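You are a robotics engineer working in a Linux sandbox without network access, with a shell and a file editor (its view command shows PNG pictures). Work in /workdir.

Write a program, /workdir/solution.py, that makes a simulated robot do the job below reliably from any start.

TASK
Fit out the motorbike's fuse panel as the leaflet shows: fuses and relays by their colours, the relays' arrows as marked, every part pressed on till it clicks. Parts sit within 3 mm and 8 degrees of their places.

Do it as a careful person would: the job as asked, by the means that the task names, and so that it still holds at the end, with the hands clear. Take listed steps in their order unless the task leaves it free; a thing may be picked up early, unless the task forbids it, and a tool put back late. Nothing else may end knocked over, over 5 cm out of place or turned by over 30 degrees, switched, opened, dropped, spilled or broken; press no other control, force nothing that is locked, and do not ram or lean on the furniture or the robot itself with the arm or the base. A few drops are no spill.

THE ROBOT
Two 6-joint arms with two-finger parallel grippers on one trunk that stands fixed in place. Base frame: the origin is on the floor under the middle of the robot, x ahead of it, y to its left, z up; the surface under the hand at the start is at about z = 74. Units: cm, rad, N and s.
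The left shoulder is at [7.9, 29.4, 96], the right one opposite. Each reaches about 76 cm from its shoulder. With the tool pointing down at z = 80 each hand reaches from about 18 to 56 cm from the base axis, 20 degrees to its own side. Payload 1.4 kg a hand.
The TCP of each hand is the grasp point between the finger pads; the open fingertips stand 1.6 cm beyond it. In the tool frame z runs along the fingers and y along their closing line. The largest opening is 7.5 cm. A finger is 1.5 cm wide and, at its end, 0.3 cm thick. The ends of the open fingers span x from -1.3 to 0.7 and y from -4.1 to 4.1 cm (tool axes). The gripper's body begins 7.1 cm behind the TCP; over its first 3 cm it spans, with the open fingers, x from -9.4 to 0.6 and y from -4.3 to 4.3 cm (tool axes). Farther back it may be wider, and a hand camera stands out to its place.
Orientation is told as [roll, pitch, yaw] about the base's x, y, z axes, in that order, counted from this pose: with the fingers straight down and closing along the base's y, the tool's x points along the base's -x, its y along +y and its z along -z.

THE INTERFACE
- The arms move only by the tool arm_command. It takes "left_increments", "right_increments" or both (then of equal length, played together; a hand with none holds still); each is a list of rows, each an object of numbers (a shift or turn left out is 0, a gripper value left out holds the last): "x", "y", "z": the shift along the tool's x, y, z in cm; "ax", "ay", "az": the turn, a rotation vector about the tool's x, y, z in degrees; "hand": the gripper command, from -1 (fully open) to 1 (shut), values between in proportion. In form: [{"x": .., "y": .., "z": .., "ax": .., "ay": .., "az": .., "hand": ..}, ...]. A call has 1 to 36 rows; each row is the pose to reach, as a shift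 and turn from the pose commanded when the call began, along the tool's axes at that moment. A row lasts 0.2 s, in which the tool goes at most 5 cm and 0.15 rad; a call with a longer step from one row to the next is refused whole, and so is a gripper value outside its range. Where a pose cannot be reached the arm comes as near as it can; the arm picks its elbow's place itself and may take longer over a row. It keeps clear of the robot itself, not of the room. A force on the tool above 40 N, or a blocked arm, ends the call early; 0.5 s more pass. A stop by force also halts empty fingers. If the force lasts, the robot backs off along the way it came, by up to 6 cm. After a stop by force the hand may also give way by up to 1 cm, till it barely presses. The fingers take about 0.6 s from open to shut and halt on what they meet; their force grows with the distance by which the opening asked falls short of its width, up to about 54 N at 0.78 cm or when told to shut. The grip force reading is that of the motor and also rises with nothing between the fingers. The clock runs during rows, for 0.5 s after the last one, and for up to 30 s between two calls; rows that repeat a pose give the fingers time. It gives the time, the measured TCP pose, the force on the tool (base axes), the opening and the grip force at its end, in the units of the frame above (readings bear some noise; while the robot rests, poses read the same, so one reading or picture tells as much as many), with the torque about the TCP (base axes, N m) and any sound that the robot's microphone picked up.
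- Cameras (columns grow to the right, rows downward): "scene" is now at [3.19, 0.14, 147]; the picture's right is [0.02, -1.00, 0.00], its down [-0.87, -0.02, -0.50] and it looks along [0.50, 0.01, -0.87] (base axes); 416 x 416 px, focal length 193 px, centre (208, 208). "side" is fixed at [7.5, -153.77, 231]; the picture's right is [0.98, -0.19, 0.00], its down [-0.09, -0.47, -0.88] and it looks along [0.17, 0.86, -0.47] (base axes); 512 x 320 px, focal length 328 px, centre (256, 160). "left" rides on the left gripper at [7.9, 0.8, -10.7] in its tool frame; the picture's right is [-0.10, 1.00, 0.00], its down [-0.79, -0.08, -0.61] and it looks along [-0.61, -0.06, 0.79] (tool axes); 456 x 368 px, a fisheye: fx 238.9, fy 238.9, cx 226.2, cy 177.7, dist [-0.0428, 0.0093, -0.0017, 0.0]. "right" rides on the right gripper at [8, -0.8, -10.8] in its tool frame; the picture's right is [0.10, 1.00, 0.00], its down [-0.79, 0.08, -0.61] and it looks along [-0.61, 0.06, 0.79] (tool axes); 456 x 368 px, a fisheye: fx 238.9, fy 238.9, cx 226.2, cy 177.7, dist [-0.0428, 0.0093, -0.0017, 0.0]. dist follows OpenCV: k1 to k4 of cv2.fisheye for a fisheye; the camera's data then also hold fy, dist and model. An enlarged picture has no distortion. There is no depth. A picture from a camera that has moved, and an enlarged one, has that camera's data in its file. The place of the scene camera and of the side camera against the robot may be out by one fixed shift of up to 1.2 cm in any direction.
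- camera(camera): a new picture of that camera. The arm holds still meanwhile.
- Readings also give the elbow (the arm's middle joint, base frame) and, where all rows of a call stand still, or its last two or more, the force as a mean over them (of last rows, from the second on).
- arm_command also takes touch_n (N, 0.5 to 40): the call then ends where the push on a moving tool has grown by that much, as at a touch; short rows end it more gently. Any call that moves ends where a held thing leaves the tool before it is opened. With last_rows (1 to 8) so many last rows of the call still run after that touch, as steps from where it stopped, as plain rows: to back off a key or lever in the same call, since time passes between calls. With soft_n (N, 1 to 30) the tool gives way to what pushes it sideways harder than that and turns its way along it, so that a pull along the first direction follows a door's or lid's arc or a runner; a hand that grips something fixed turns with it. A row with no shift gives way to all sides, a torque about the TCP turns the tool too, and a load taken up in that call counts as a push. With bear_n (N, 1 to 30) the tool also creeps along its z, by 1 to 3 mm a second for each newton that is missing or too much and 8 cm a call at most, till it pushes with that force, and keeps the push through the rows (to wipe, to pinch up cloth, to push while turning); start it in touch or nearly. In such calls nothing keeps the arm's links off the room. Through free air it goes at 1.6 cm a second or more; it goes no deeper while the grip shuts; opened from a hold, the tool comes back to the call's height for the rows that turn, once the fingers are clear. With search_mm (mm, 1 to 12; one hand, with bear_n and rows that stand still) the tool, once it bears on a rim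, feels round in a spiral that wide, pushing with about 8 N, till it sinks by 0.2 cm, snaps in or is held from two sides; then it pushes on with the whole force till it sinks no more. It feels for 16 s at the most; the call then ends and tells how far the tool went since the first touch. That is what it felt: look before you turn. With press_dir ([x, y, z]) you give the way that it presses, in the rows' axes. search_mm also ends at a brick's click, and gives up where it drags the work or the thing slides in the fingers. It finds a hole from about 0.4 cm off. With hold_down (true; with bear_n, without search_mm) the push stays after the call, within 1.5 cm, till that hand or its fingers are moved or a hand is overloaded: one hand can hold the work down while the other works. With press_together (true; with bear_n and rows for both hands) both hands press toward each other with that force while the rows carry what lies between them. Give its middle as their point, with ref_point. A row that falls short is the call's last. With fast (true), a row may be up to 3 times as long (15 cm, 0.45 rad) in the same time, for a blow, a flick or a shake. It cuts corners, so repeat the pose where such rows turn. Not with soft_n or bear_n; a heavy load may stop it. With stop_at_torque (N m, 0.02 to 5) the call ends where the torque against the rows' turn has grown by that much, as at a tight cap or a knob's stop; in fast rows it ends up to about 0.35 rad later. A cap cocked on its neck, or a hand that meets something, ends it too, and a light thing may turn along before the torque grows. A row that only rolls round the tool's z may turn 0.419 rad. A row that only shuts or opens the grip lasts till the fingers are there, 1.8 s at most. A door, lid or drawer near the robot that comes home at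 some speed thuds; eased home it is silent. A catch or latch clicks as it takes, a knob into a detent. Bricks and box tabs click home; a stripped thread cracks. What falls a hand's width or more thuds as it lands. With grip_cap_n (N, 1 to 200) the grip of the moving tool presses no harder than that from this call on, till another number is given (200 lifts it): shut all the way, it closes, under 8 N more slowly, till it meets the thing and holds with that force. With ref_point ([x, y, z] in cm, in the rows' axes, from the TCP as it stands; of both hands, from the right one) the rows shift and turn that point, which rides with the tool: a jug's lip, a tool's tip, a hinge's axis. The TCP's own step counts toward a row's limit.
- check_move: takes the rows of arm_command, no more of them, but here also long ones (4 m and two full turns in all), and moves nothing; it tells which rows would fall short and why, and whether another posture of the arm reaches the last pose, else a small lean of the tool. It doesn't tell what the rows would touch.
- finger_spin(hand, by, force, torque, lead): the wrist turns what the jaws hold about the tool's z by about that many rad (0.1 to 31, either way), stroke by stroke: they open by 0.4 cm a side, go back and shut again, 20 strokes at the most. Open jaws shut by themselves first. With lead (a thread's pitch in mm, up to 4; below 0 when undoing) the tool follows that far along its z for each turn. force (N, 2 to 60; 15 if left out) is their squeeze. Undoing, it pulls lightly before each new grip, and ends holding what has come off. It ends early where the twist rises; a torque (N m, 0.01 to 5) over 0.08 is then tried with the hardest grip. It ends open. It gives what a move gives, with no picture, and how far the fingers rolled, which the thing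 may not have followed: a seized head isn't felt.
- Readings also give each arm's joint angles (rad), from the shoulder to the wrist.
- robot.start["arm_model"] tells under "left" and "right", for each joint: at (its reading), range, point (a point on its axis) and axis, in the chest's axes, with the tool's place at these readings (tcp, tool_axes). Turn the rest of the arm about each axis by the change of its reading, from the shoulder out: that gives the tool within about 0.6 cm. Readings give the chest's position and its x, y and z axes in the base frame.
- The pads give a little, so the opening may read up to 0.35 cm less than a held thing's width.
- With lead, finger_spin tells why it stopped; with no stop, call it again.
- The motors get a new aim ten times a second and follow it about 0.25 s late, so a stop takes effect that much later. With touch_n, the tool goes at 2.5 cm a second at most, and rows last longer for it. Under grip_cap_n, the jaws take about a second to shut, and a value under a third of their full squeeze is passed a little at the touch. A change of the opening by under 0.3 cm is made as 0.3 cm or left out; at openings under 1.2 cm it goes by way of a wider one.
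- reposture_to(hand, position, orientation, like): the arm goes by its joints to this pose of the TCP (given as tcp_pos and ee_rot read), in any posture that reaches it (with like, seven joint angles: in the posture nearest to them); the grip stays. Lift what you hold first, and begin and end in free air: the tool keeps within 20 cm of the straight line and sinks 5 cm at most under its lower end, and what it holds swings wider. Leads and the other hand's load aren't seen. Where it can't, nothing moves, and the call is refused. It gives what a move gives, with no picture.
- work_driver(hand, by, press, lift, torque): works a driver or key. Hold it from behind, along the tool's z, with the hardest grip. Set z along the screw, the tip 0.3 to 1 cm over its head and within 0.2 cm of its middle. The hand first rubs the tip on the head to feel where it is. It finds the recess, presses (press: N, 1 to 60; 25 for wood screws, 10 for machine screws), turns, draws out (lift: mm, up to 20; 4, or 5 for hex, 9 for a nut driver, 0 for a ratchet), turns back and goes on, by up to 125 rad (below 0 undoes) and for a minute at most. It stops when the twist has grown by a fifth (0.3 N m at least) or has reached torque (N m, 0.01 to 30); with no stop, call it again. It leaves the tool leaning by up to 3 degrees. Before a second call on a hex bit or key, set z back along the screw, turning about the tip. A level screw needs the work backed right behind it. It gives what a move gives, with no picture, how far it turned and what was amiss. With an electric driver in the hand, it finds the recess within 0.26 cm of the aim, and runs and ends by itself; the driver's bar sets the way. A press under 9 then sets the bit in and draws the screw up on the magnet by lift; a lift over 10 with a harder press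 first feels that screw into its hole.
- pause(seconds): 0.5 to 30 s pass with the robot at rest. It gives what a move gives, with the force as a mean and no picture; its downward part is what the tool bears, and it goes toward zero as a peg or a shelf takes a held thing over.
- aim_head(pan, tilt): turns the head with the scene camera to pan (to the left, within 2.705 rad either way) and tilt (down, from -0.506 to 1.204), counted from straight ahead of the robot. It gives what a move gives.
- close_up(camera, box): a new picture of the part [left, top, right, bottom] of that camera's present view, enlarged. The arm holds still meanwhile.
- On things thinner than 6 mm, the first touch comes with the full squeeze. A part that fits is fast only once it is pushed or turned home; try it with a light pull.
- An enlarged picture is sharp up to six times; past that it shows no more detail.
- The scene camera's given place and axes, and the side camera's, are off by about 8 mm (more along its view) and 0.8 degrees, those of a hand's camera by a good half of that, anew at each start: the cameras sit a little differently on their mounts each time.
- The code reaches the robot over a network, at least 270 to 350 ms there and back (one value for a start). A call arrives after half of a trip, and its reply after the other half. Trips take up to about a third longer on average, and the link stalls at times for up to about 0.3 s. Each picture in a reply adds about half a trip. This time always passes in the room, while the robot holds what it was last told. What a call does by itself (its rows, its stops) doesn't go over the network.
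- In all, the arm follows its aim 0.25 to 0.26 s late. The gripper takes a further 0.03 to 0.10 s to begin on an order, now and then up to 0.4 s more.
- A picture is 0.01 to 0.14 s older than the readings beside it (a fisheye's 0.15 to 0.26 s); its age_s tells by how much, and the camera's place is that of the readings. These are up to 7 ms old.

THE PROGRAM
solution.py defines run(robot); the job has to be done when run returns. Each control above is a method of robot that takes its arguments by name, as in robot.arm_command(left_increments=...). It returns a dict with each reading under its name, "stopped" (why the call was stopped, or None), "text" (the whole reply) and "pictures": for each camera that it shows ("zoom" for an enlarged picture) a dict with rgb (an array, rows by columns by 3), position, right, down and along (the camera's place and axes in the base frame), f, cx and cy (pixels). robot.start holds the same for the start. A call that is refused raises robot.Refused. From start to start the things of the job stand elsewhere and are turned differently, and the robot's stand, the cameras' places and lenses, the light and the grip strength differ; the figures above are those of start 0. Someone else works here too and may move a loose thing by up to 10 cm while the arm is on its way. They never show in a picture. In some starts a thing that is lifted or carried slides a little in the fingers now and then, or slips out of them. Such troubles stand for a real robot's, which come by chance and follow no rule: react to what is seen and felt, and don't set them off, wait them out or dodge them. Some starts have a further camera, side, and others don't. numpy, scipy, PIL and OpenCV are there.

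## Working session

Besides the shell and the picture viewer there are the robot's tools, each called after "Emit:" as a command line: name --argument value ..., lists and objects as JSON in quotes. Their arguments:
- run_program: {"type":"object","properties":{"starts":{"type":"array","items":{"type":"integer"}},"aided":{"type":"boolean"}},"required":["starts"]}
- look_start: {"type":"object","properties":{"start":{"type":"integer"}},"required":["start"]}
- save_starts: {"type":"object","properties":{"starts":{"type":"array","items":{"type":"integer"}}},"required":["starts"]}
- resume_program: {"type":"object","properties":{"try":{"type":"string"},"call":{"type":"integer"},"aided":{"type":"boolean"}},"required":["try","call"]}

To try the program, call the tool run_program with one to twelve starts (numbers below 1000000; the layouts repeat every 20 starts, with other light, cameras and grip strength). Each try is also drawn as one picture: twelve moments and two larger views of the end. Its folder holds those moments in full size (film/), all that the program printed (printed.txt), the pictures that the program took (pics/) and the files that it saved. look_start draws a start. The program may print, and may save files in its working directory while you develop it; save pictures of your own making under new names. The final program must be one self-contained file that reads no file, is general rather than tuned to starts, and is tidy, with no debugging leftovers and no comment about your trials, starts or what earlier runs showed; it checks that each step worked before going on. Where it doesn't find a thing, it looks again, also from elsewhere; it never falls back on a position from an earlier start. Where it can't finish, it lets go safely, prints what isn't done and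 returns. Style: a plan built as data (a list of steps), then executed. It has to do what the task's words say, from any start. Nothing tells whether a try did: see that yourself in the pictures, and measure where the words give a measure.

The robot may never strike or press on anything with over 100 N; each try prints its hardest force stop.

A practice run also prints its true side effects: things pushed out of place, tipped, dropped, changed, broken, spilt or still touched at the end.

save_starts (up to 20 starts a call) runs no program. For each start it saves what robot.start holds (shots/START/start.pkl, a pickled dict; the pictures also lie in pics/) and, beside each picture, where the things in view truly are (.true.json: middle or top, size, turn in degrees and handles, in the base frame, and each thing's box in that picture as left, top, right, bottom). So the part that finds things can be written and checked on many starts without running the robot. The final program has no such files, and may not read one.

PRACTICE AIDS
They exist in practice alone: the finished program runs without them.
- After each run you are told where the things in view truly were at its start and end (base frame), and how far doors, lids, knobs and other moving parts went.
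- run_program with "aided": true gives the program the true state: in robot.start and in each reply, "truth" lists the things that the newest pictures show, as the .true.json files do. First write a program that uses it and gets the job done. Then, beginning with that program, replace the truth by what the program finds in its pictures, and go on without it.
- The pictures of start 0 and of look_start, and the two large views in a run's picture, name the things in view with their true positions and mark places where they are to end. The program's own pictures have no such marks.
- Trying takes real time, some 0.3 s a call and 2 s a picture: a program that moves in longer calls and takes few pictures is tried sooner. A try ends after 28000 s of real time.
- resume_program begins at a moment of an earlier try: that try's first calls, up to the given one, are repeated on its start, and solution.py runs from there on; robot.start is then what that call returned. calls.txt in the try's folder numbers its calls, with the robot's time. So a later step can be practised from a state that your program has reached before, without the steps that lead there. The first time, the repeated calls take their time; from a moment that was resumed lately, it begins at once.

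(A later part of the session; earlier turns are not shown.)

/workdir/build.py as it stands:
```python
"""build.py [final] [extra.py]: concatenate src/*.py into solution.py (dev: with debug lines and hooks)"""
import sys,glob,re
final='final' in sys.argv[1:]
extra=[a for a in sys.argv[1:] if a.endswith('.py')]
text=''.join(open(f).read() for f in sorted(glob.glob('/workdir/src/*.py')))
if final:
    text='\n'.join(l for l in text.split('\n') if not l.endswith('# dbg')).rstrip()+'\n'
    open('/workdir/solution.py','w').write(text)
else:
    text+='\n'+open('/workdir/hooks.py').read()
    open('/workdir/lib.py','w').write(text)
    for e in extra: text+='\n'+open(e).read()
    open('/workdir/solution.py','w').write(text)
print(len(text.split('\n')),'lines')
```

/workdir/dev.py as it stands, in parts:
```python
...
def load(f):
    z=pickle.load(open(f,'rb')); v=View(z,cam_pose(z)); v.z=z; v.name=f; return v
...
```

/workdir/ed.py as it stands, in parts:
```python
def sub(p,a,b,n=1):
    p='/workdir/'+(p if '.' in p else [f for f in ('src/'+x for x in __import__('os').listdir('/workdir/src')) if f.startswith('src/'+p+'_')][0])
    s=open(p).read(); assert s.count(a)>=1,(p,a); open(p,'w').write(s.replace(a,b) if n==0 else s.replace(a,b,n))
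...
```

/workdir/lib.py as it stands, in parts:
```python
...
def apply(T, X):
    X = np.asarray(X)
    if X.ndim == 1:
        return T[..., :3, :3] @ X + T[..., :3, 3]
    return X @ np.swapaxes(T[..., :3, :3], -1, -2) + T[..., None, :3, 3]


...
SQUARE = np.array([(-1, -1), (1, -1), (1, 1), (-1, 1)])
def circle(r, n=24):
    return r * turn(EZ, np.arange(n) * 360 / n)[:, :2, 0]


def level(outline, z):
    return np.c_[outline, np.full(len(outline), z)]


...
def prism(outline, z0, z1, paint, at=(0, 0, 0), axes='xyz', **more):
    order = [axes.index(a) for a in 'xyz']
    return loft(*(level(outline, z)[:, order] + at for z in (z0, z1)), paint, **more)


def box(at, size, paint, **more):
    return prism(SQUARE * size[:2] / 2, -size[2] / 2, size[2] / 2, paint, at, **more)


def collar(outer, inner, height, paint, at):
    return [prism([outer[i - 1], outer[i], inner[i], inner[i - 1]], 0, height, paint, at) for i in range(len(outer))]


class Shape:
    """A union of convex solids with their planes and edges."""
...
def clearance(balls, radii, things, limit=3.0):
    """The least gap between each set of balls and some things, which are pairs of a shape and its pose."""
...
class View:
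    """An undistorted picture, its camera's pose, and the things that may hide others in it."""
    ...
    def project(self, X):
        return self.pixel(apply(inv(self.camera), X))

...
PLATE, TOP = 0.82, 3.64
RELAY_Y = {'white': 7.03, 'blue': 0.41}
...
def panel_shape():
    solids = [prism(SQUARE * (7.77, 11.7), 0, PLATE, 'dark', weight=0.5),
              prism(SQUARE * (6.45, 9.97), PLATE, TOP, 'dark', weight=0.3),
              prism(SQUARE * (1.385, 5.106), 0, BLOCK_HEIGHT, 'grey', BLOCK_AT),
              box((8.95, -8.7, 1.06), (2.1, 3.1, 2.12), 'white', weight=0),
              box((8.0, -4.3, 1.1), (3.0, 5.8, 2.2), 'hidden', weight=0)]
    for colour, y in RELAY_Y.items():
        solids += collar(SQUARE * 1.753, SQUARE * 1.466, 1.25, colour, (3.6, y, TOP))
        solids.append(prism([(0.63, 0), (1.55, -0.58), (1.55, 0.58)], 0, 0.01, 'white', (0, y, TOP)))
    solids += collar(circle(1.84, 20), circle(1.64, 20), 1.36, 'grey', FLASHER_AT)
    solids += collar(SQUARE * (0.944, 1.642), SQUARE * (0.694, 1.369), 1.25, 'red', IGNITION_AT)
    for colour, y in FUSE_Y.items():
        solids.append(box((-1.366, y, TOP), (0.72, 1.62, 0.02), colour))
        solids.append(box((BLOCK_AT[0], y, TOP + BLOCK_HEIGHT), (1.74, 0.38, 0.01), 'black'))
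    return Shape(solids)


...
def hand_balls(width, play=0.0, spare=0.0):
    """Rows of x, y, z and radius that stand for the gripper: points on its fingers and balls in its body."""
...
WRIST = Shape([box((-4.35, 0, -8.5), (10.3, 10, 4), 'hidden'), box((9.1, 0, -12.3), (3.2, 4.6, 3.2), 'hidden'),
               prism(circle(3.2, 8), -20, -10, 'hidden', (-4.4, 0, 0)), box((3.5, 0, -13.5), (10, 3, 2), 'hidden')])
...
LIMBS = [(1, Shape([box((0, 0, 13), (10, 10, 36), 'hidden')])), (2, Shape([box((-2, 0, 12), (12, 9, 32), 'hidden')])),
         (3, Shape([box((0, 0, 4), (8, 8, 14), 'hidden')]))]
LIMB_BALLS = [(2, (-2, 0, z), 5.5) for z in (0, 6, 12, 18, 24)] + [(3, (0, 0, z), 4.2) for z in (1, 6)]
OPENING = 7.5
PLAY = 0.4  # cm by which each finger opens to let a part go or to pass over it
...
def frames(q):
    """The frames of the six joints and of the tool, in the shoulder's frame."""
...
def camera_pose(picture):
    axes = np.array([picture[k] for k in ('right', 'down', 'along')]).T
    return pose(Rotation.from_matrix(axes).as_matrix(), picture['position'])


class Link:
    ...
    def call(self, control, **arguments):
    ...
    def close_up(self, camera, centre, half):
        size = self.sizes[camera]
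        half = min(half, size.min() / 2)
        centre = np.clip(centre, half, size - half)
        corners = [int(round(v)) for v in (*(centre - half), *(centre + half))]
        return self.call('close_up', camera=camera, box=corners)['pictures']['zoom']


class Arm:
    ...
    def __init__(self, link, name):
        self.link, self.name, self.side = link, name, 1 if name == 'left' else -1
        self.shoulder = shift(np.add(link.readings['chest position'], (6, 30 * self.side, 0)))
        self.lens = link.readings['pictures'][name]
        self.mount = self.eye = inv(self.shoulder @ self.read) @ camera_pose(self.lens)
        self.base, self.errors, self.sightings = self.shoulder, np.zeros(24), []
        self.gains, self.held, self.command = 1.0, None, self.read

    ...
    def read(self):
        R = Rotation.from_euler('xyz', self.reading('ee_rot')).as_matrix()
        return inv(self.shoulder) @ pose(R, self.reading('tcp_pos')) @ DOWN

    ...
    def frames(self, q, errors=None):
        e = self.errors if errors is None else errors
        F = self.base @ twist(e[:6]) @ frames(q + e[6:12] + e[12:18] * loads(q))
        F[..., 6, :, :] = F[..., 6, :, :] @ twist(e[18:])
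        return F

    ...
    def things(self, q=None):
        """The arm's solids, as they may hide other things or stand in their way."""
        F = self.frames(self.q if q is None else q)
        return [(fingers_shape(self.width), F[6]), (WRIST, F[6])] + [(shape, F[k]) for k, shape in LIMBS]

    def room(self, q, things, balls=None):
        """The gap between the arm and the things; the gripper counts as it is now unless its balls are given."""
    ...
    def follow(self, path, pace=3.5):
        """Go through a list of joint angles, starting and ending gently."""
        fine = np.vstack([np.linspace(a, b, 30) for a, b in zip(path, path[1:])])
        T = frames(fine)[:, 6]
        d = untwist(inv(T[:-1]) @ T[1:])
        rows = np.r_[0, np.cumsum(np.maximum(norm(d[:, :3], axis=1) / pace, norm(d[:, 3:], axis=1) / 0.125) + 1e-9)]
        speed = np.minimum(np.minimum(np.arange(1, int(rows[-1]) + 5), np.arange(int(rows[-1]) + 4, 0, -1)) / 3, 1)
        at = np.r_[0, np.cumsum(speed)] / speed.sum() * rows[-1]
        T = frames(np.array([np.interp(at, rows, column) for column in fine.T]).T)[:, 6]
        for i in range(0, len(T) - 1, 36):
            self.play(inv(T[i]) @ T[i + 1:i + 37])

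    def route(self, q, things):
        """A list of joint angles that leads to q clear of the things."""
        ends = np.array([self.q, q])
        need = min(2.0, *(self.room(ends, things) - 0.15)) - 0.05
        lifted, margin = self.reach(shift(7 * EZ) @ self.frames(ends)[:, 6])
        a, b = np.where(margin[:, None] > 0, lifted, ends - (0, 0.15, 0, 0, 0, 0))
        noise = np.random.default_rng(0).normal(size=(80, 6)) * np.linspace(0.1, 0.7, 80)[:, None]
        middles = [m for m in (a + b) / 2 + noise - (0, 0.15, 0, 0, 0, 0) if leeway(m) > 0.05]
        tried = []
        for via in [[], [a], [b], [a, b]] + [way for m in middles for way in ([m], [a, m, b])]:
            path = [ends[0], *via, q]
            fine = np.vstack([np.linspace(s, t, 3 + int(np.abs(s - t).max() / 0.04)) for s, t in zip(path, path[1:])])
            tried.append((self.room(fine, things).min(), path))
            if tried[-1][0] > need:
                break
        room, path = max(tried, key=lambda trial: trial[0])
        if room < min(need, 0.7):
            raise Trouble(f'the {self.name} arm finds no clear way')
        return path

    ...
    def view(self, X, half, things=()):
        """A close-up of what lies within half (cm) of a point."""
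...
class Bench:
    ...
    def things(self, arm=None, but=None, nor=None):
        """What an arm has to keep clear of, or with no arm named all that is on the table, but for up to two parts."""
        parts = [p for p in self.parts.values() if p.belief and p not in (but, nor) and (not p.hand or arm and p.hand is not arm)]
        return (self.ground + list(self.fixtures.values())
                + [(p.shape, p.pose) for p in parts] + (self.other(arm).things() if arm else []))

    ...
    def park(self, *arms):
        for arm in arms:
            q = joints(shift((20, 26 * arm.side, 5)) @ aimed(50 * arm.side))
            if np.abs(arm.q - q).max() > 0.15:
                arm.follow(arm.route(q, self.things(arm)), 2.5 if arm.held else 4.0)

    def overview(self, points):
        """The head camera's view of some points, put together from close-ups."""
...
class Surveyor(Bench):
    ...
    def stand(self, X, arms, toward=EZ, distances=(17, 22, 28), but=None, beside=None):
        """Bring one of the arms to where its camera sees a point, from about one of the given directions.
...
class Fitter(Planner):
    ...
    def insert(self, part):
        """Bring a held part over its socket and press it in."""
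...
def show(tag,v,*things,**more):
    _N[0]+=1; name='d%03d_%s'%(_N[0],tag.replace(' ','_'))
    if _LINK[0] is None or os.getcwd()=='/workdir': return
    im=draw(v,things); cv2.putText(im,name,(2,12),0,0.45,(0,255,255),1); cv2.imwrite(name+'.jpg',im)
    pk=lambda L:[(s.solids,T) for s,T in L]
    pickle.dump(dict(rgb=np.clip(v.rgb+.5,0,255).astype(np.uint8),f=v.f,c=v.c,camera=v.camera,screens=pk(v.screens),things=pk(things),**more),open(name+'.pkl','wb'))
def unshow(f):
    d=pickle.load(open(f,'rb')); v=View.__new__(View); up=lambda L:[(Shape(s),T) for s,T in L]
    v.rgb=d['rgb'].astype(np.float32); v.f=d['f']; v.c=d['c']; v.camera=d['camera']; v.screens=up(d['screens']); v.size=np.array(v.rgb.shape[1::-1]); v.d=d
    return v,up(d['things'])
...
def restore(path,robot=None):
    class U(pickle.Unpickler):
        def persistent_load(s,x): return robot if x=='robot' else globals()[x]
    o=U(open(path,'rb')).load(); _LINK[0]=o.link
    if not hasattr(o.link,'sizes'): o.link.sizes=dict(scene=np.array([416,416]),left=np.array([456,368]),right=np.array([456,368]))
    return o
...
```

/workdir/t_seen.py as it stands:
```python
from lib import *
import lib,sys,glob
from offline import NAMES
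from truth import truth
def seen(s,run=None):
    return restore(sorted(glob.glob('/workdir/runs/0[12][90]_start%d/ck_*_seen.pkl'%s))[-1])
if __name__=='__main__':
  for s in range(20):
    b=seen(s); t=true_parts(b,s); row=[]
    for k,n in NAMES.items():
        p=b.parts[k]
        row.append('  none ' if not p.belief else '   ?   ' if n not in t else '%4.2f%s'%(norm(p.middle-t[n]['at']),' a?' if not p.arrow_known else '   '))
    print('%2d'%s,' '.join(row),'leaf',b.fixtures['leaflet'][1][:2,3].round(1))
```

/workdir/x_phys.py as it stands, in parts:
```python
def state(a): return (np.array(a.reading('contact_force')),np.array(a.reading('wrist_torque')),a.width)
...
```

```bash
cd /workdir; grep -c -E "leant|meet the" runs/031_start*/log.txt | grep -v ":0"; grep -h -E "leant|meet the" runs/031_start33/log.txt | cut -c1-260 | head -3; grep -n -E "^ *(66[4-9]|67[0-2])\b" runs/031_start29/calls.txt | cut -c1-300; ls runs/031_start29/ck*; cat runs/031_start29/printed.txt | tail; ls runs/031_start29/pics | tail -3
```

```text
runs/031_start29/log.txt:28
runs/031_start33/log.txt:1
[ 656 215 t 423] TEXT arm_command right hand out of reach, approached as far as the arm can: row 26 (row 26: the arm would meet the other arm; short by 1.9 cm and 0.07 rad)
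664:664 1213.5 s arm_command
665:665 1220.0 s arm_command
666:666 1221.4 s arm_command
667:667 1221.7 s close_up
668:668 1227.4 s arm_command
669:669 1228.7 s pause
670:670 1229.1 s close_up
671:671 1229.7 s close_up
672:672 1231.2 s arm_command
runs/031_start29/ck_068_cal.pkl
runs/031_start29/ck_159_hover_blue_relay.pkl
runs/031_start29/ck_176_blue_relay.pkl
runs/031_start29/ck_263_hover_white_relay.pkl
runs/031_start29/ck_283_white_relay.pkl
runs/031_start29/ck_350_hover_flasher_can.pkl
runs/031_start29/ck_370_flasher_can.pkl
runs/031_start29/ck_422_hover_ignition_unit.pkl
runs/031_start29/ck_439_ignition_unit.pkl
runs/031_start29/ck_505_hover_yellow_fuse.pkl
runs/031_start29/ck_527_yellow_fuse.pkl
runs/031_start29/ck_594_hover_green_fuse.pkl
runs/031_start29/ck_612_green_fuse.pkl
runs/031_start29/ck_705_hover_red_fuse.pkl
runs/031_start29/ck_759_hover_red_fuse.pkl
runs/031_start29/ck_783_red_fuse.pkl
runs/031_start29/ck_876_hover_blue_fuse.pkl
runs/031_start29/ck_907_hover_blue_fuse.pkl
runs/031_start29/ck_919_blue_fuse.pkl
runs/031_start29/ck_965_hover_lid.pkl
runs/031_start29/ck_979_lid.pkl
993_zoom.png
996_zoom.json
996_zoom.png
```

```bash
cd /workdir; cp solution.py /tmp/solution_dev.py; cat > solution.py <<'E'
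import pickle
def run(robot):
    r=robot.start
    out={k:v for k,v in r.items() if k!='pictures'}
    robot.aim_head(pan=0.0,tilt=0.95)
    p=robot.camera(camera='scene')
    q=robot.close_up(camera='scene',box=[90,110,330,350])
    try: s=robot.close_up(camera='side',box=[200,120,340,260])
    except Exception as e: print(e)
    out=robot.pause(seconds=0.5)
    print(out['text'])
    pickle.dump(dict(out),open('state.pkl','wb'))
E
```

```text
(no output)
```

Emit:
resume_program --try "031_start29" --call 669

```text
start 29: the program ran to its end; ended at 1233 s after 5 calls; force stops 0; side effects: w fuse red is still touched; picture: runs/032_start29/film.png
truly, at the start (base frame, cm): yellow blade fuse middle [40.2, 37.9, 74.3], turned -70.0 degrees; red blade fuse middle [41.2, 27.9, 74.3], turned 86.0 degrees; blue blade fuse middle [32.0, 23.9, 74.3], turned 10.0 degrees; green blade fuse middle [40.5, 18.6, 74.3], turned 18.0 degrees; white relay middle [57.3, 32.0, 75.4], turned 30.0 degrees; blue relay middle [50.0, 37.1, 75.4], turned 122.0 degrees; flasher can middle [30.3, -4.9, 75.5], turned -77.0 degrees; red ignition unit middle [44.1, -2.3, 76.7], turned -170.0 degrees; clear fuse lid middle [36.6, 8.2, 75.2], turned -161.0 degrees; orange blade fuse middle [36.5, 22.0, 76.3], turned -90.0 degrees; fuse stand middle [36.5, 22.0, 75.0], turned -90.0 degrees; flasher stand middle [51.0, -7.6, 75.2], turned -89.0 degrees; relay stand middle [51.9, 26.9, 75.2], turned -91.0 degrees; float chamber lid middle [58.7, 46.2, 77.2], turned -90.0 degrees
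truly, at the end (base frame, cm): yellow blade fuse middle [47.4, 11.1, 78.7], turned -90.0 degrees; red blade fuse middle [47.0, 15.1, 80.3], turned -91.0 degrees; blue blade fuse middle [32.0, 23.9, 74.3], turned 10.0 degrees; green blade fuse middle [47.4, 13.5, 78.7], turned -90.0 degrees; white relay middle [54.6, 17.5, 78.6], turned -90.0 degrees; blue relay middle [54.6, 10.9, 78.6], turned -90.0 degrees; flasher can middle [54.6, 4.1, 78.9], turned -90.0 degrees; red ignition unit middle [47.4, 4.1, 80.1], turned -90.0 degrees; clear fuse lid middle [36.6, 8.2, 75.2], turned -161.0 degrees; orange blade fuse middle [36.5, 22.0, 76.3], turned -90.0 degrees; fuse stand middle [36.5, 22.0, 75.0], turned -90.0 degrees; relay stand middle [51.9, 26.9, 75.2], turned -91.0 degrees; flasher stand middle [51.0, -7.6, 75.2], turned -89.0 degrees; fuse panel leaflet middle [73.7, 10.7, 87.3], turned -93.0 degrees; float chamber lid middle [58.7, 46.2, 77.2], turned -90.0 degrees; brass float middle [65.2, 41.5, 77.8], turned -90.0 degrees
no such camera
t: 1232.8
left_tcp_pos: [45.91, 27.0, 90.05]
left_ee_rot: [-0.085, -0.63, -1.274]
left_contact_force: [0.9, 4.9, 2.0]
left_mean force: [1.27, 5.43, 1.05]
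left_wrist_torque: [-0.54, 0.23, -0.01]
left_gripper_width: 2.53
left_gripper_force: 0.2
left_joint angles: [-0.084, 0.499, 0.0, 1.541, 1.051, 0.937, -1.37]
left_elbow: [20.6, 31.19, 119.2]
right_tcp_pos: [45.79, 16.58, 83.5]
right_ee_rot: [0.045, -0.852, -0.077]
right_contact_force: [0.4, 0.8, -0.3]
right_mean force: [1.22, 0.62, -0.38]
right_wrist_torque: [-0.1, 0.06, 0.01]
right_gripper_width: 0.42
right_gripper_force: 50.4
right_joint angles: [0.997, 1.192, 0.0, 0.688, 0.721, 2.264, 0.853]
right_elbow: [20.4, -7.7, 105.79]
the right forearm leant on something, up to 5 N
chest position: [0.0, -0.01, 95.99]
chest axes: [[1.0, 0.0, 0.0], [0.0, 1.0, 0.0], [0.0, 0.0, 1.0]]
head pan, tilt: [-0.002, 0.948]
```

```bash
cd /workdir; cp /tmp/solution_dev.py solution.py; ls runs/032_start29 runs/032_start29/pics runs/032_start29/film; cat > /tmp/t3.py <<'E'
import sys; sys.path.insert(0,'/workdir')
import lib; from lib import *
b=restore('runs/031_start29/ck_705_hover_red_fuse.pkl')
b.link.readings=pickle.load(open('runs/032_start29/state.pkl','rb'))
L,R=b.arms
print(L.q,R.q)
for a,o in((L,R),(R,L)):
    print(a.name,[round(float(a.room(a.q,[t])),2) for t in o.things()])
    F=a.frames(a.q); print(F[:,:3,3])
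E
python3 /tmp/t3.py
```

```text
runs/032_start29:
calls.txt
film
film.png
pics
printed.txt
solution.py
state.pkl

runs/032_start29/film:
00_0s.png
01_69s.png
02_105s.png
03_156s.png
04_229s.png
05_321s.png
06_403s.png
07_564s.png
08_781s.png
09_962s.png
10_1129s.png
11_1233s.png

runs/032_start29/pics:
726_scene.json
726_scene.png
727_zoom.json
727_zoom.png
[ 0.08  0.5   1.3   1.29 -0.63  1.37] [ 1.    1.19  0.45  0.96 -0.69  0.85]
left [3.0, 3.0, 3.0, 3.0, 3.0]
[[-46.13  19.45  21.9 ]
 [-44.14  19.62  21.9 ]
 [-31.77  20.8   45.19]
 [ -7.27  22.78  39.53]
 [ -6.48  22.79  32.17]
 [ -6.48  22.79  32.17]
 [ -5.3   16.59  16.21]]
right [3.0, 3.0, 3.0, 3.0, 3.0]
[[-43.68 -41.09  22.6 ]
 [-42.59 -39.41  22.59]
 [-29.22 -18.67  31.97]
 [-15.49   2.36  29.61]
 [-13.55   5.2   23.05]
 [-13.55   5.2   23.05]
 [ -4.55   4.66   8.11]]
```

View /workdir/runs/032_start29/film.png

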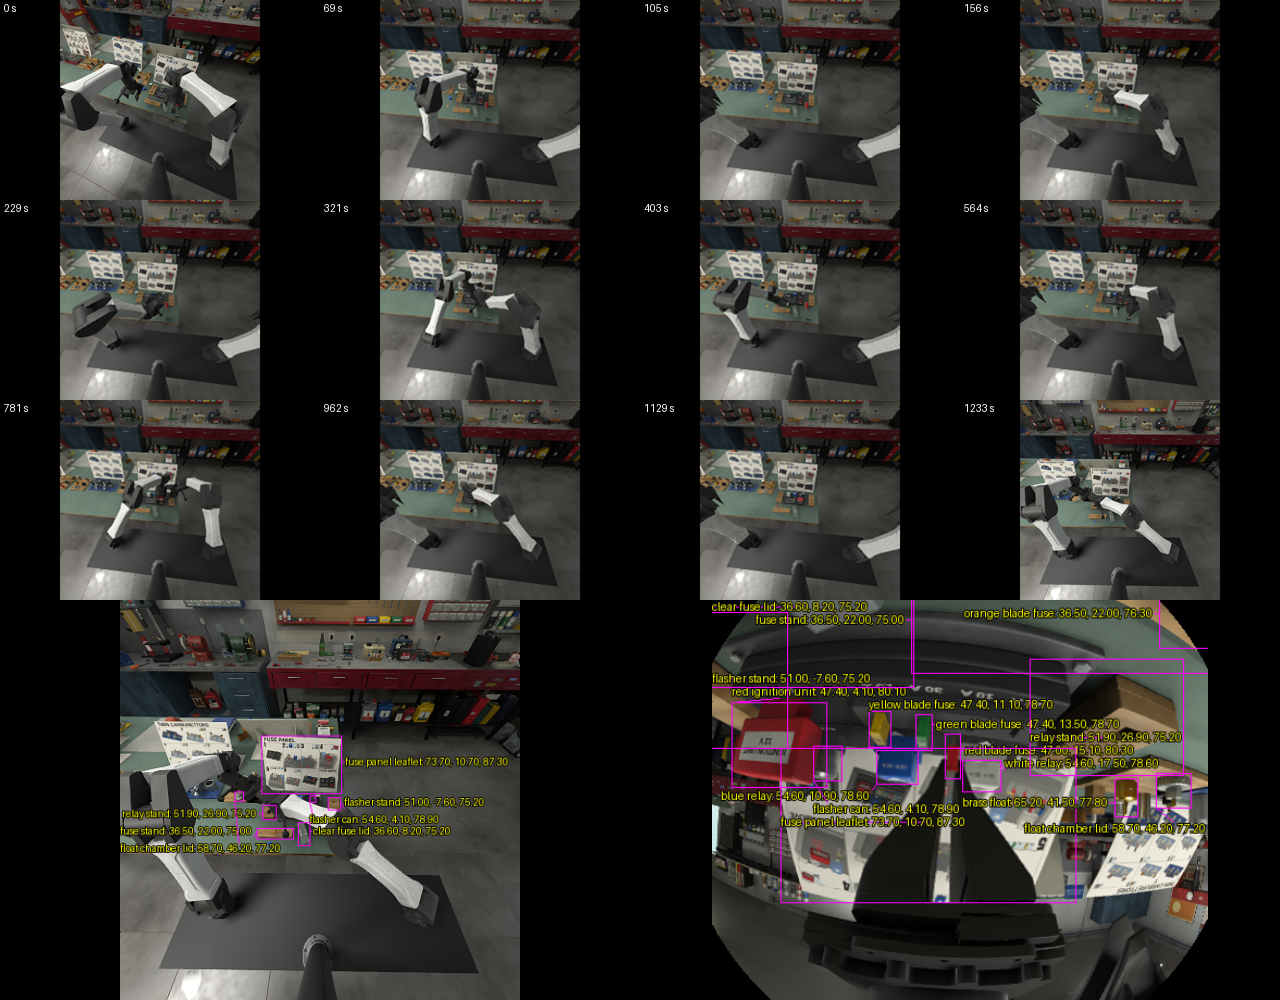

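```bash
cd /workdir; cat >> /tmp/t3.py <<'E'
import json
from PIL import Image
j=json.load(open('runs/032_start29/pics/727_zoom.json')); print(j)
j['rgb']=np.array(Image.open('runs/032_start29/pics/727_zoom.png').convert('RGB'))
cam=b.ground[1][1]@camera_pose(j)
v=View(j,cam)
sc=3
im=cv2.resize(j['rgb'][...,::-1],None,fx=sc,fy=sc,interpolation=cv2.INTER_CUBIC)
for a in (L,R):
    for k,(s,T) in enumerate(a.things()):
        for A,B in zip(v.project(apply(T,s.a)),v.project(apply(T,s.b))):
            cv2.line(im,tuple((A*sc).astype(int)),tuple((B*sc).astype(int)),[(0,255,0),(0,255,255),(255,0,0),(0,0,255),(255,0,255)][k],1)
cv2.imwrite('/tmp/m.png',im[:900])
for a,o in((L,R),(R,L)):
    F=a.frames(a.q); balls=hand_balls(a.width)
    P=np.vstack([apply(F[6],balls[:,:3]),[apply(F[k],p) for k,p,_ in LIMB_BALLS]]); r=np.r_[balls[:,3],[x[2] for x in LIMB_BALLS]]
    print(a.name,[round(float(clearance(P,r,[t],20)),2) for t in o.things()])
E
python3 /tmp/t3.py | tail -3
```

```text
{'position': [3.99, -0.01, 147.82], 'right': [-0.0015, -1.0, 0.0], 'down': [-0.8126, 0.0012, -0.5829], 'along': [0.5829, -0.0009, -0.8126], 'f': 280.9, 'cx': 204.5, 'cy': 169.9, 'age_s': 0.049}
left [5.07, 2.72, 20.0, 4.26, 4.57]
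right [3.54, 2.44, 9.92, 8.7, 8.4]
```

View /tmp/m.png

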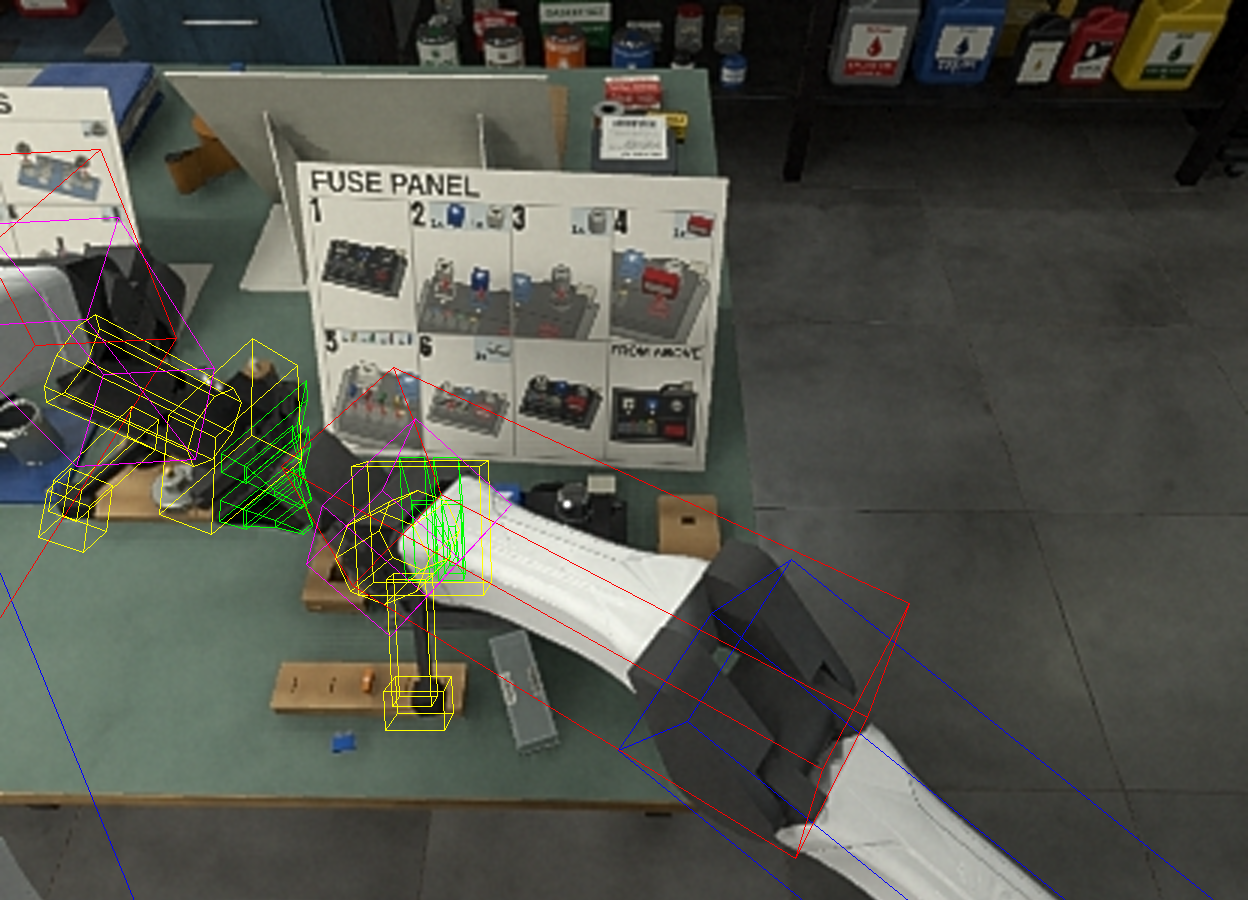

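```bash
cd /workdir; cat > x_wrist.py <<'E'
def STEPS(b,steps):
    b=restore('/workdir/runs/031_start29/ck_068_cal.pkl',b.link.robot)
    def go(b):
        L,R=b.arms; n=0
        b.park(L,R)
        b.link.call('aim_head',pan=0.0,tilt=0.95); b.lens=b.link.call('camera',camera='scene')['pictures']['scene']; b.head=b.ground[1][1]@camera_pose(b.lens)
        for q in ([0.55,0.5,1.5,1.1,0,0],[0.5,0.6,1.5,0.0,0.9,0.8]):
            q=np.array(q); b.park(L); R.follow(R.route(q,b.things(R)))
            X=R.frames(R.q)[4][:3,3]
            v=b.overview(X+level(SQUARE*18,0)); show('w',v,F=R.frames(R.q),q=R.q)
            for d in ((0,1,0.1),(0.6,1,0.3),(-0.6,1,-0.2)):
                try: b.stand(X,[L],np.array(d,float),(35,42),None,R)
                except Trouble as t: print(t); continue
                show('w',L.view(X,20),F=R.frames(R.q),q=R.q)
        b.park(L,R)
    return b,[('x',go,())]
E
python3 build.py x_wrist.py
```

```text
2172 lines
```

Emit:
resume_program --try "031_start29" --call 68

```text
start 29: the program crashed; ended at 158 s after 0 calls; force stops 0; side effects: none; picture: runs/033_start29/film.png
truly, at the start (base frame, cm): yellow blade fuse middle [40.2, 37.9, 74.3], turned -70.0 degrees; red blade fuse middle [41.2, 27.9, 74.3], turned 86.0 degrees; blue blade fuse middle [32.0, 23.9, 74.3], turned 10.0 degrees; green blade fuse middle [40.5, 18.6, 74.3], turned 18.0 degrees; white relay middle [57.3, 32.0, 75.4], turned 30.0 degrees; blue relay middle [50.0, 37.1, 75.4], turned 122.0 degrees; flasher can middle [30.3, -4.9, 75.5], turned -77.0 degrees; red ignition unit middle [44.1, -2.3, 76.7], turned -170.0 degrees; clear fuse lid middle [36.6, 8.2, 75.2], turned -161.0 degrees; orange blade fuse middle [36.5, 22.0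, 76.3], turned -90.0 degrees; fuse stand middle [36.5, 22.0, 75.0], turned -90.0 degrees; flasher stand middle [51.0, -7.6, 75.2], turned -89.0 degrees; relay stand middle [51.9, 26.9, 75.2], turned -91.0 degrees; float chamber lid middle [58.7, 46.2, 77.2], turned -90.0 degrees
truly, at the end (base frame, cm): yellow blade fuse middle [40.2, 37.9, 74.3], turned -70.0 degrees; red blade fuse middle [41.2, 27.9, 74.3], turned 86.0 degrees; blue blade fuse middle [32.0, 23.9, 74.3], turned 10.0 degrees; green blade fuse middle [40.5, 18.6, 74.3], turned 18.0 degrees; white relay middle [57.3, 32.0, 75.4], turned 30.0 degrees; blue relay middle [50.0, 37.1, 75.4], turned 122.0 degrees; flasher can middle [30.3, -4.9, 75.5], turned -77.0 degrees; red ignition unit middle [44.1, -2.3, 76.7], turned -170.0 degrees; clear fuse lid middle [36.6, 8.2, 75.2], turned -161.0 degrees; flasher stand middle [51.0, -7.6, 75.2], turned -89.0 degrees; orange blade fuse middle [36.5, 22.0, 76.3], turned -90.0 degrees; fuse stand middle [36.5, 22.0, 75.0], turned -90.0 degrees; relay stand middle [51.9, 26.9, 75.2], turned -91.0 degrees; fuse panel leaflet middle [73.7, 10.7, 87.3], turned -93.0 degrees; brass float middle [65.2, 41.5, 77.8], turned -90.0 degrees; float chamber lid middle [58.7, 46.2, 77.2], turned -90.0 degrees
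Traceback (most recent call last):
  File "solution.py", line 2066, in run
    fitter, steps = Fitter(robot), list(PLAN)
                    ~~~~~~^^^^^^^
  File "solution.py", line 1060, in __init__
    self.arms = [Arm(self.link, 'left'), Arm(self.link, 'right')]
                 ~~~^^^^^^^^^^^^^^^^^^^
  File "solution.py", line 706, in __init__
    self.lens = link.readings['pictures'][name]
                ~~~~~~~~~~~~~~~~~~~~~~~~~^^^^^^
KeyError: 'left'
```

```bash
cd /workdir; ls x_*.py; cat build.py; tail -15 $(ls -t x_*.py | sed -n 2p)
```

```text
x_cal.py
x_fric.py
x_order.py
x_phys.py
x_press.py
x_see.py
x_spike.py
x_t.py
x_tip.py
x_wrist.py
"""build.py [final] [extra.py]: concatenate src/*.py into solution.py (dev: with debug lines and hooks)"""
import sys,glob,re
final='final' in sys.argv[1:]
extra=[a for a in sys.argv[1:] if a.endswith('.py')]
text=''.join(open(f).read() for f in sorted(glob.glob('/workdir/src/*.py')))
if final:
    text='\n'.join(l for l in text.split('\n') if not l.endswith('# dbg')).rstrip()+'\n'
    open('/workdir/solution.py','w').write(text)
else:
    text+='\n'+open('/workdir/hooks.py').read()
    open('/workdir/lib.py','w').write(text)
    for e in extra: text+='\n'+open(e).read()
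    open('/workdir/solution.py','w').write(text)
print(len(text.split('\n')),'lines')
                arm.slide(pose(H[:3,:3], T[:3, 3] + (*(0.6 * (H - T)[:2, 3]), -0.17)))
    for name,cap,down in (('fast60',200,[-.25,-.5,-.7,-.7,-.3,.05,.05]),('fast35',35,[-.25,-.5,-.7,-.7,-.3,.05,.05])):
        arm.grip(0,grip_cap_n=cap); cycles=0; spikes=[]; need=True; zs=[]
        for n in range(45):
            try:
                if need or arm.pose[2,3]-home[2,3]>1.0: enter()
                need=False; steps=[]
                for c in range(5):
                    off=rng.normal(size=2)*0.07+(0,-0.05)
                    steps+=[shift(arm.pose[:3,:3].T@(*off,z)) for z in down]
                arm.play(steps+[np.eye(4)]); cycles+=5; zs.append(arm.pose[2,3]-home[2,3])
                if zs[-1]<0.72: arm.slide(shift(0.12*EZ)@arm.pose)
            except Trouble as t: spikes.append(re.findall(r'row \d+|\d+ N',str(t))); need=True
            if b.link.heard: break
        print(name,arm.reading('gripper_force'),cycles,spikes,b.link.heard,np.percentile(zs,[10,50,90]))
```

```bash
cd /workdir; cat > dev_resume.py <<'E'
def resumed(robot,path):
    b=restore(path,robot); b.link.readings=robot.pause(seconds=0.5); return b
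E
cat >> hooks.py <<'E'
def resumed(robot,path):
    b=restore(path,robot); b.link.readings=robot.pause(seconds=0.5); return b
E
rm dev_resume.py
python3 - <<'E'
s=open('/workdir/x_wrist.py').read()
s=s.replace("def STEPS(b,steps):\n    b=restore('/workdir/runs/031_start29/ck_068_cal.pkl',b.link.robot)","def run(robot):\n    b=resumed(robot,'/workdir/runs/031_start29/ck_068_cal.pkl')").replace("    return b,[('x',go,())]","    go(b)")
open('/workdir/x_wrist.py','w').write(s)
E
python3 build.py x_wrist.py
```

```text
2174 lines
```

Emit:
resume_program --try "031_start29" --call 68

```text
start 29: the program ran to its end; ended at 229 s after 31 calls; force stops 0; side effects: none; picture: runs/034_start29/film.png
truly, at the start (base frame, cm): yellow blade fuse middle [40.2, 37.9, 74.3], turned -70.0 degrees; red blade fuse middle [41.2, 27.9, 74.3], turned 86.0 degrees; blue blade fuse middle [32.0, 23.9, 74.3], turned 10.0 degrees; green blade fuse middle [40.5, 18.6, 74.3], turned 18.0 degrees; white relay middle [57.3, 32.0, 75.4], turned 30.0 degrees; blue relay middle [50.0, 37.1, 75.4], turned 122.0 degrees; flasher can middle [30.3, -4.9, 75.5], turned -77.0 degrees; red ignition unit middle [44.1, -2.3, 76.7], turned -170.0 degrees; clear fuse lid middle [36.6, 8.2, 75.2], turned -161.0 degrees; orange blade fuse middle [36.5, 22.0, 76.3], turned -90.0 degrees; fuse stand middle [36.5, 22.0, 75.0], turned -90.0 degrees; flasher stand middle [51.0, -7.6, 75.2], turned -89.0 degrees; relay stand middle [51.9, 26.9, 75.2], turned -91.0 degrees; float chamber lid middle [58.7, 46.2, 77.2], turned -90.0 degrees
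truly, at the end (base frame, cm): yellow blade fuse middle [40.2, 37.9, 74.3], turned -70.0 degrees; red blade fuse middle [41.2, 27.9, 74.3], turned 86.0 degrees; blue blade fuse middle [32.0, 23.9, 74.3], turned 10.0 degrees; green blade fuse middle [40.5, 18.6, 74.3], turned 18.0 degrees; white relay middle [57.3, 32.0, 75.4], turned 30.0 degrees; blue relay middle [50.0, 37.1, 75.4], turned 122.0 degrees; flasher can middle [30.3, -4.9, 75.5], turned -77.0 degrees; red ignition unit middle [44.1, -2.3, 76.7], turned -170.0 degrees; clear fuse lid middle [36.6, 8.2, 75.2], turned -161.0 degrees; float chamber lid middle [58.7, 46.2, 77.2], turned -90.0 degrees; orange blade fuse middle [36.5, 22.0, 76.3], turned -90.0 degrees; fuse stand middle [36.5, 22.0, 75.0], turned -90.0 degrees
```

```bash
cd /workdir; cat > /tmp/t4.py <<'E'
import sys,glob; sys.path.insert(0,'/workdir')
import lib; from lib import *
ims=[]
for f in sorted(glob.glob('runs/034_start29/d*_w.pkl')):
    v,_=unshow(f); F=v.d['F']; sc=500/v.size[1]
    im=cv2.resize((255*(v.rgb[...,::-1]/255)**0.6).astype(np.uint8),None,fx=sc,fy=sc,interpolation=cv2.INTER_CUBIC)
    for k,(s,T) in enumerate([(WRIST,F[6])]+[(s,F[k]) for k,s in LIMBS[1:]]):
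        for A,B in zip(v.project(apply(T,s.a)),v.project(apply(T,s.b))):
            cv2.line(im,tuple((A*sc).astype(int)),tuple((B*sc).astype(int)),[(0,255,255),(0,0,255),(255,0,255)][k],1)
    for x in range(-10,11,2):
        u=v.project(apply(F[3],np.array([x,0,7.4]))); cv2.circle(im,tuple((u*sc).astype(int)),3 if x else 5,(0,255,0) if x<=0 else (255,128,0),-1)
    ims.append(cv2.resize(im[:,:500],(500,500)) if im.shape[1]>=500 else cv2.copyMakeBorder(im,0,0,0,500-im.shape[1],0))
while len(ims)%4: ims.append(ims[0]*0)
cv2.imwrite('/tmp/m.png',np.vstack([np.hstack(ims[i:i+4]) for i in range(0,len(ims),4)]))
E
python3 /tmp/t4.py
```

```text
(no output)
```

View /tmp/m.png

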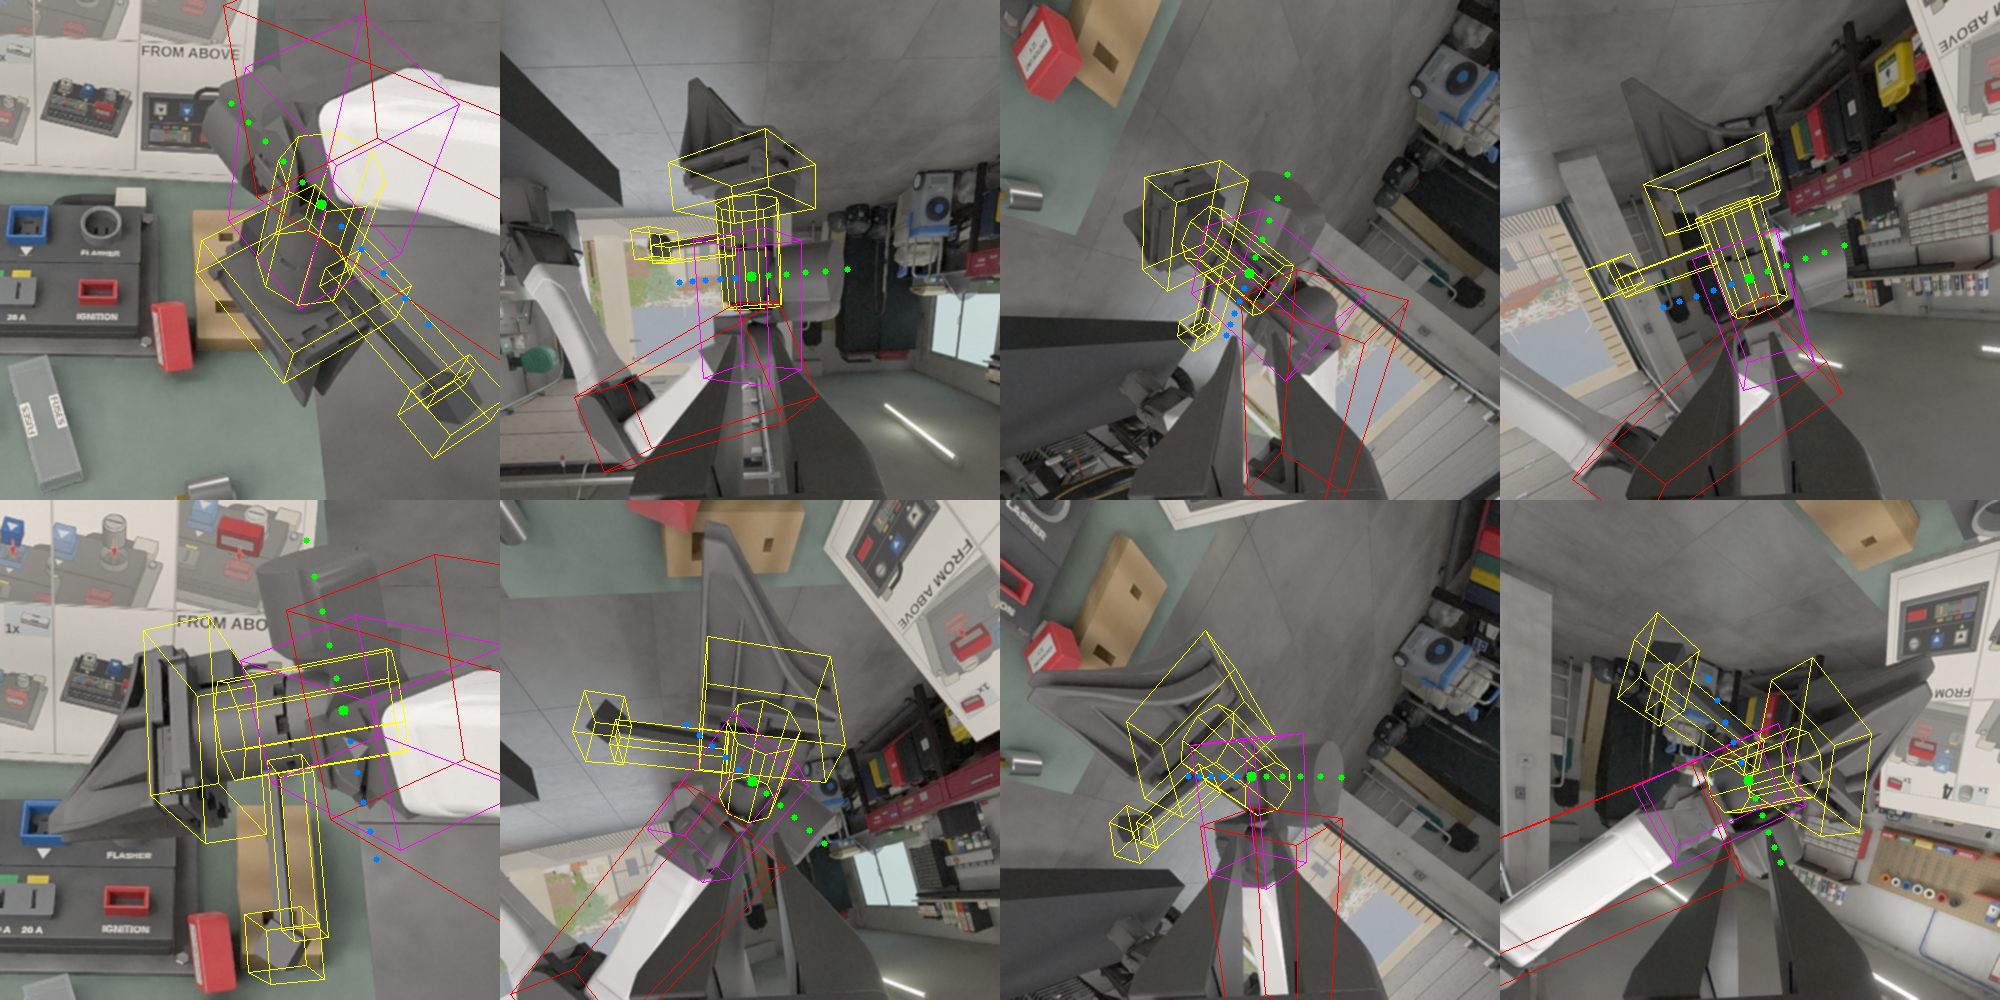

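```bash
cd /workdir; cat ed.py; cp -r src src_031; python3 - <<'E'
import sys; sys.path.insert(0,'/workdir')
from ed import *
sub('e',"(3, Shape([box((0, 0, 4), (8, 8, 14), 'hidden')]))]","(3, Shape([box((0, 0, 4), (8, 8, 14), 'hidden'), box((-6, 0, 7), (6.4, 6.6, 7.4), 'hidden')]))]")
sub('e',"LIMB_BALLS = [(2, (-2, 0, z), 5.5) for z in (0, 6, 12, 18, 24)] + [(3, (0, 0, z), 4.2) for z in (1, 6)]",
 "LIMB_BALLS = [(2, (-2, 0, z), 5.5) for z in (0, 6, 12, 18, 24)]\nLIMB_BALLS += [(3, point, 4.2) for point in ((0, 0, 1), (0, 0, 6), (-6, 0, 7.3))]")
sub('e',"self.gains, self.held, self.command = 1.0, None, self.read","self.gains, self.held, self.command, self.trail = 1.0, None, self.read, []")
sub('e','''        fine = np.vstack([np.linspace(a, b, 30) for a, b in zip(path, path[1:])])
        T = frames(fine)[:, 6]
''','''        self.trail = path[-2::-1] + self.trail[:8]
        fine = np.vstack([np.linspace(a, b, 30) for a, b in zip(path, path[1:])])
        T = frames(fine)[:, 6]
''')
sub('e','''        """A list of joint angles that leads to q clear of the things."""''','''        """A list of joint angles that leads to q clear of the things, if need be back the way that the arm came."""''')
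sub('e','''        tried = []
        for via in [[], [a], [b], [a, b]] + [way for m in middles for way in ([m], [a, m, b])]:
''','''        vias = [[], [a], [b], [a, b]] + [via for m in middles for via in ([m], [a, m, b])]
        vias += [self.trail[:k + 1] + more for k in range(len(self.trail)) for more in ([], [b])]
        tried = []
        for via in vias:
''')
sub('d','''    for colour, y in RELAY_Y.items():
        solids += collar(SQUARE * 1.753''','''    solids += [prism(circle(0.55, 6), PLATE, PLATE + 0.4, 'dark', (x, y, 0), weight=0) for x, y in SQUARE * (6.9, 10.8)]
    for colour, y in RELAY_Y.items():
        solids += collar(SQUARE * 1.753''')
E
sed -n 1,30p t_real.py; python3 - <<'E'
import json,glob
E
ls /workdir/t_*.py
```

```text
def sub(p,a,b,n=1):
    p='/workdir/'+(p if '.' in p else [f for f in ('src/'+x for x in __import__('os').listdir('/workdir/src')) if f.startswith('src/'+p+'_')][0])
    s=open(p).read(); assert s.count(a)>=1,(p,a); open(p,'w').write(s.replace(a,b) if n==0 else s.replace(a,b,n))
def between(p,a,b,new):
    p='/workdir/'+(p if '.' in p else [f for f in ('src/'+x for x in __import__('os').listdir('/workdir/src')) if f.startswith('src/'+p+'_')][0])
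    s=open(p).read(); i=s.index(a); j=s.index(b,i) if b else len(s); open(p,'w').write(s[:i]+new+s[j:])
from lib import *
import lib,sys,time
from t_seen import seen
ORDER=[a[2][0] for a in PLAN[4:]]
def real(s,upto=None):
    b=seen(s); old=b.parts; b.parts=make_parts()
    for k,p in b.parts.items():
        if old[k].belief:
            p.belief=old[k].belief.moved(left=shift(0.22*EZ)); low=apply(p.pose,p.corners)[:,2].min()
            if low<0: p.belief=p.belief.moved(left=shift(-low*EZ))
    for a in b.arms: a.base=shift(0.22*EZ)@a.base
    for k in ORDER[:ORDER.index(upto)] if upto else []: b.parts[k].belief=Belief(b.parts[k].seat,np.eye(6)); b.parts[k].seated=True
    return b
if __name__=='__main__':
  for s in eval(sys.argv[1]):
    b=real(s); r=[]; notes=[]; t0=time.time()
    for k in ORDER:
        p=b.parts[k]
        if not p.belief: r.append('   ?  '); continue
        got=[]; lib.log=lambda *a:got.append(a)
        h=b.holds(p); aw=[g for g in got if g[0]=='awkward']; ch=[g[2] for g in got if g[0]=='chain']
        r.append('%4.1f/%d%s'%(min(ch),len(h),'e' if abs(h[0][1][2,1])>.7 else ' ') if ch else ' A%4.1f '%min(a[2] for a in aw) if h else ' ----  ')
        if aw: notes.append('   %s: '%k+' ; '.join('%.1f slack %.2f %s lean %.0f'%(a[2],a[3],a[4].round(1),a[5]) for a in aw if a[2]<12))
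        p.belief=Belief(p.seat,np.eye(6)); p.seated=True
    print('%2d'%s,' '.join(r),'%.0fs'%(time.time()-t0),*['\n'+n for n in notes],flush=True)
/workdir/t_all.py
/workdir/t_cal.py
/workdir/t_cal2.py
/workdir/t_can.py
/workdir/t_can2.py
/workdir/t_can3.py
/workdir/t_fing.py
/workdir/t_fing2.py
/workdir/t_fuse.py
/workdir/t_panel.py
/workdir/t_parts.py
/workdir/t_plan.py
/workdir/t_real.py
/workdir/t_seen.py
/workdir/t_survey.py
/workdir/t_two.py
/workdir/t_why.py
/workdir/t_z.py
```

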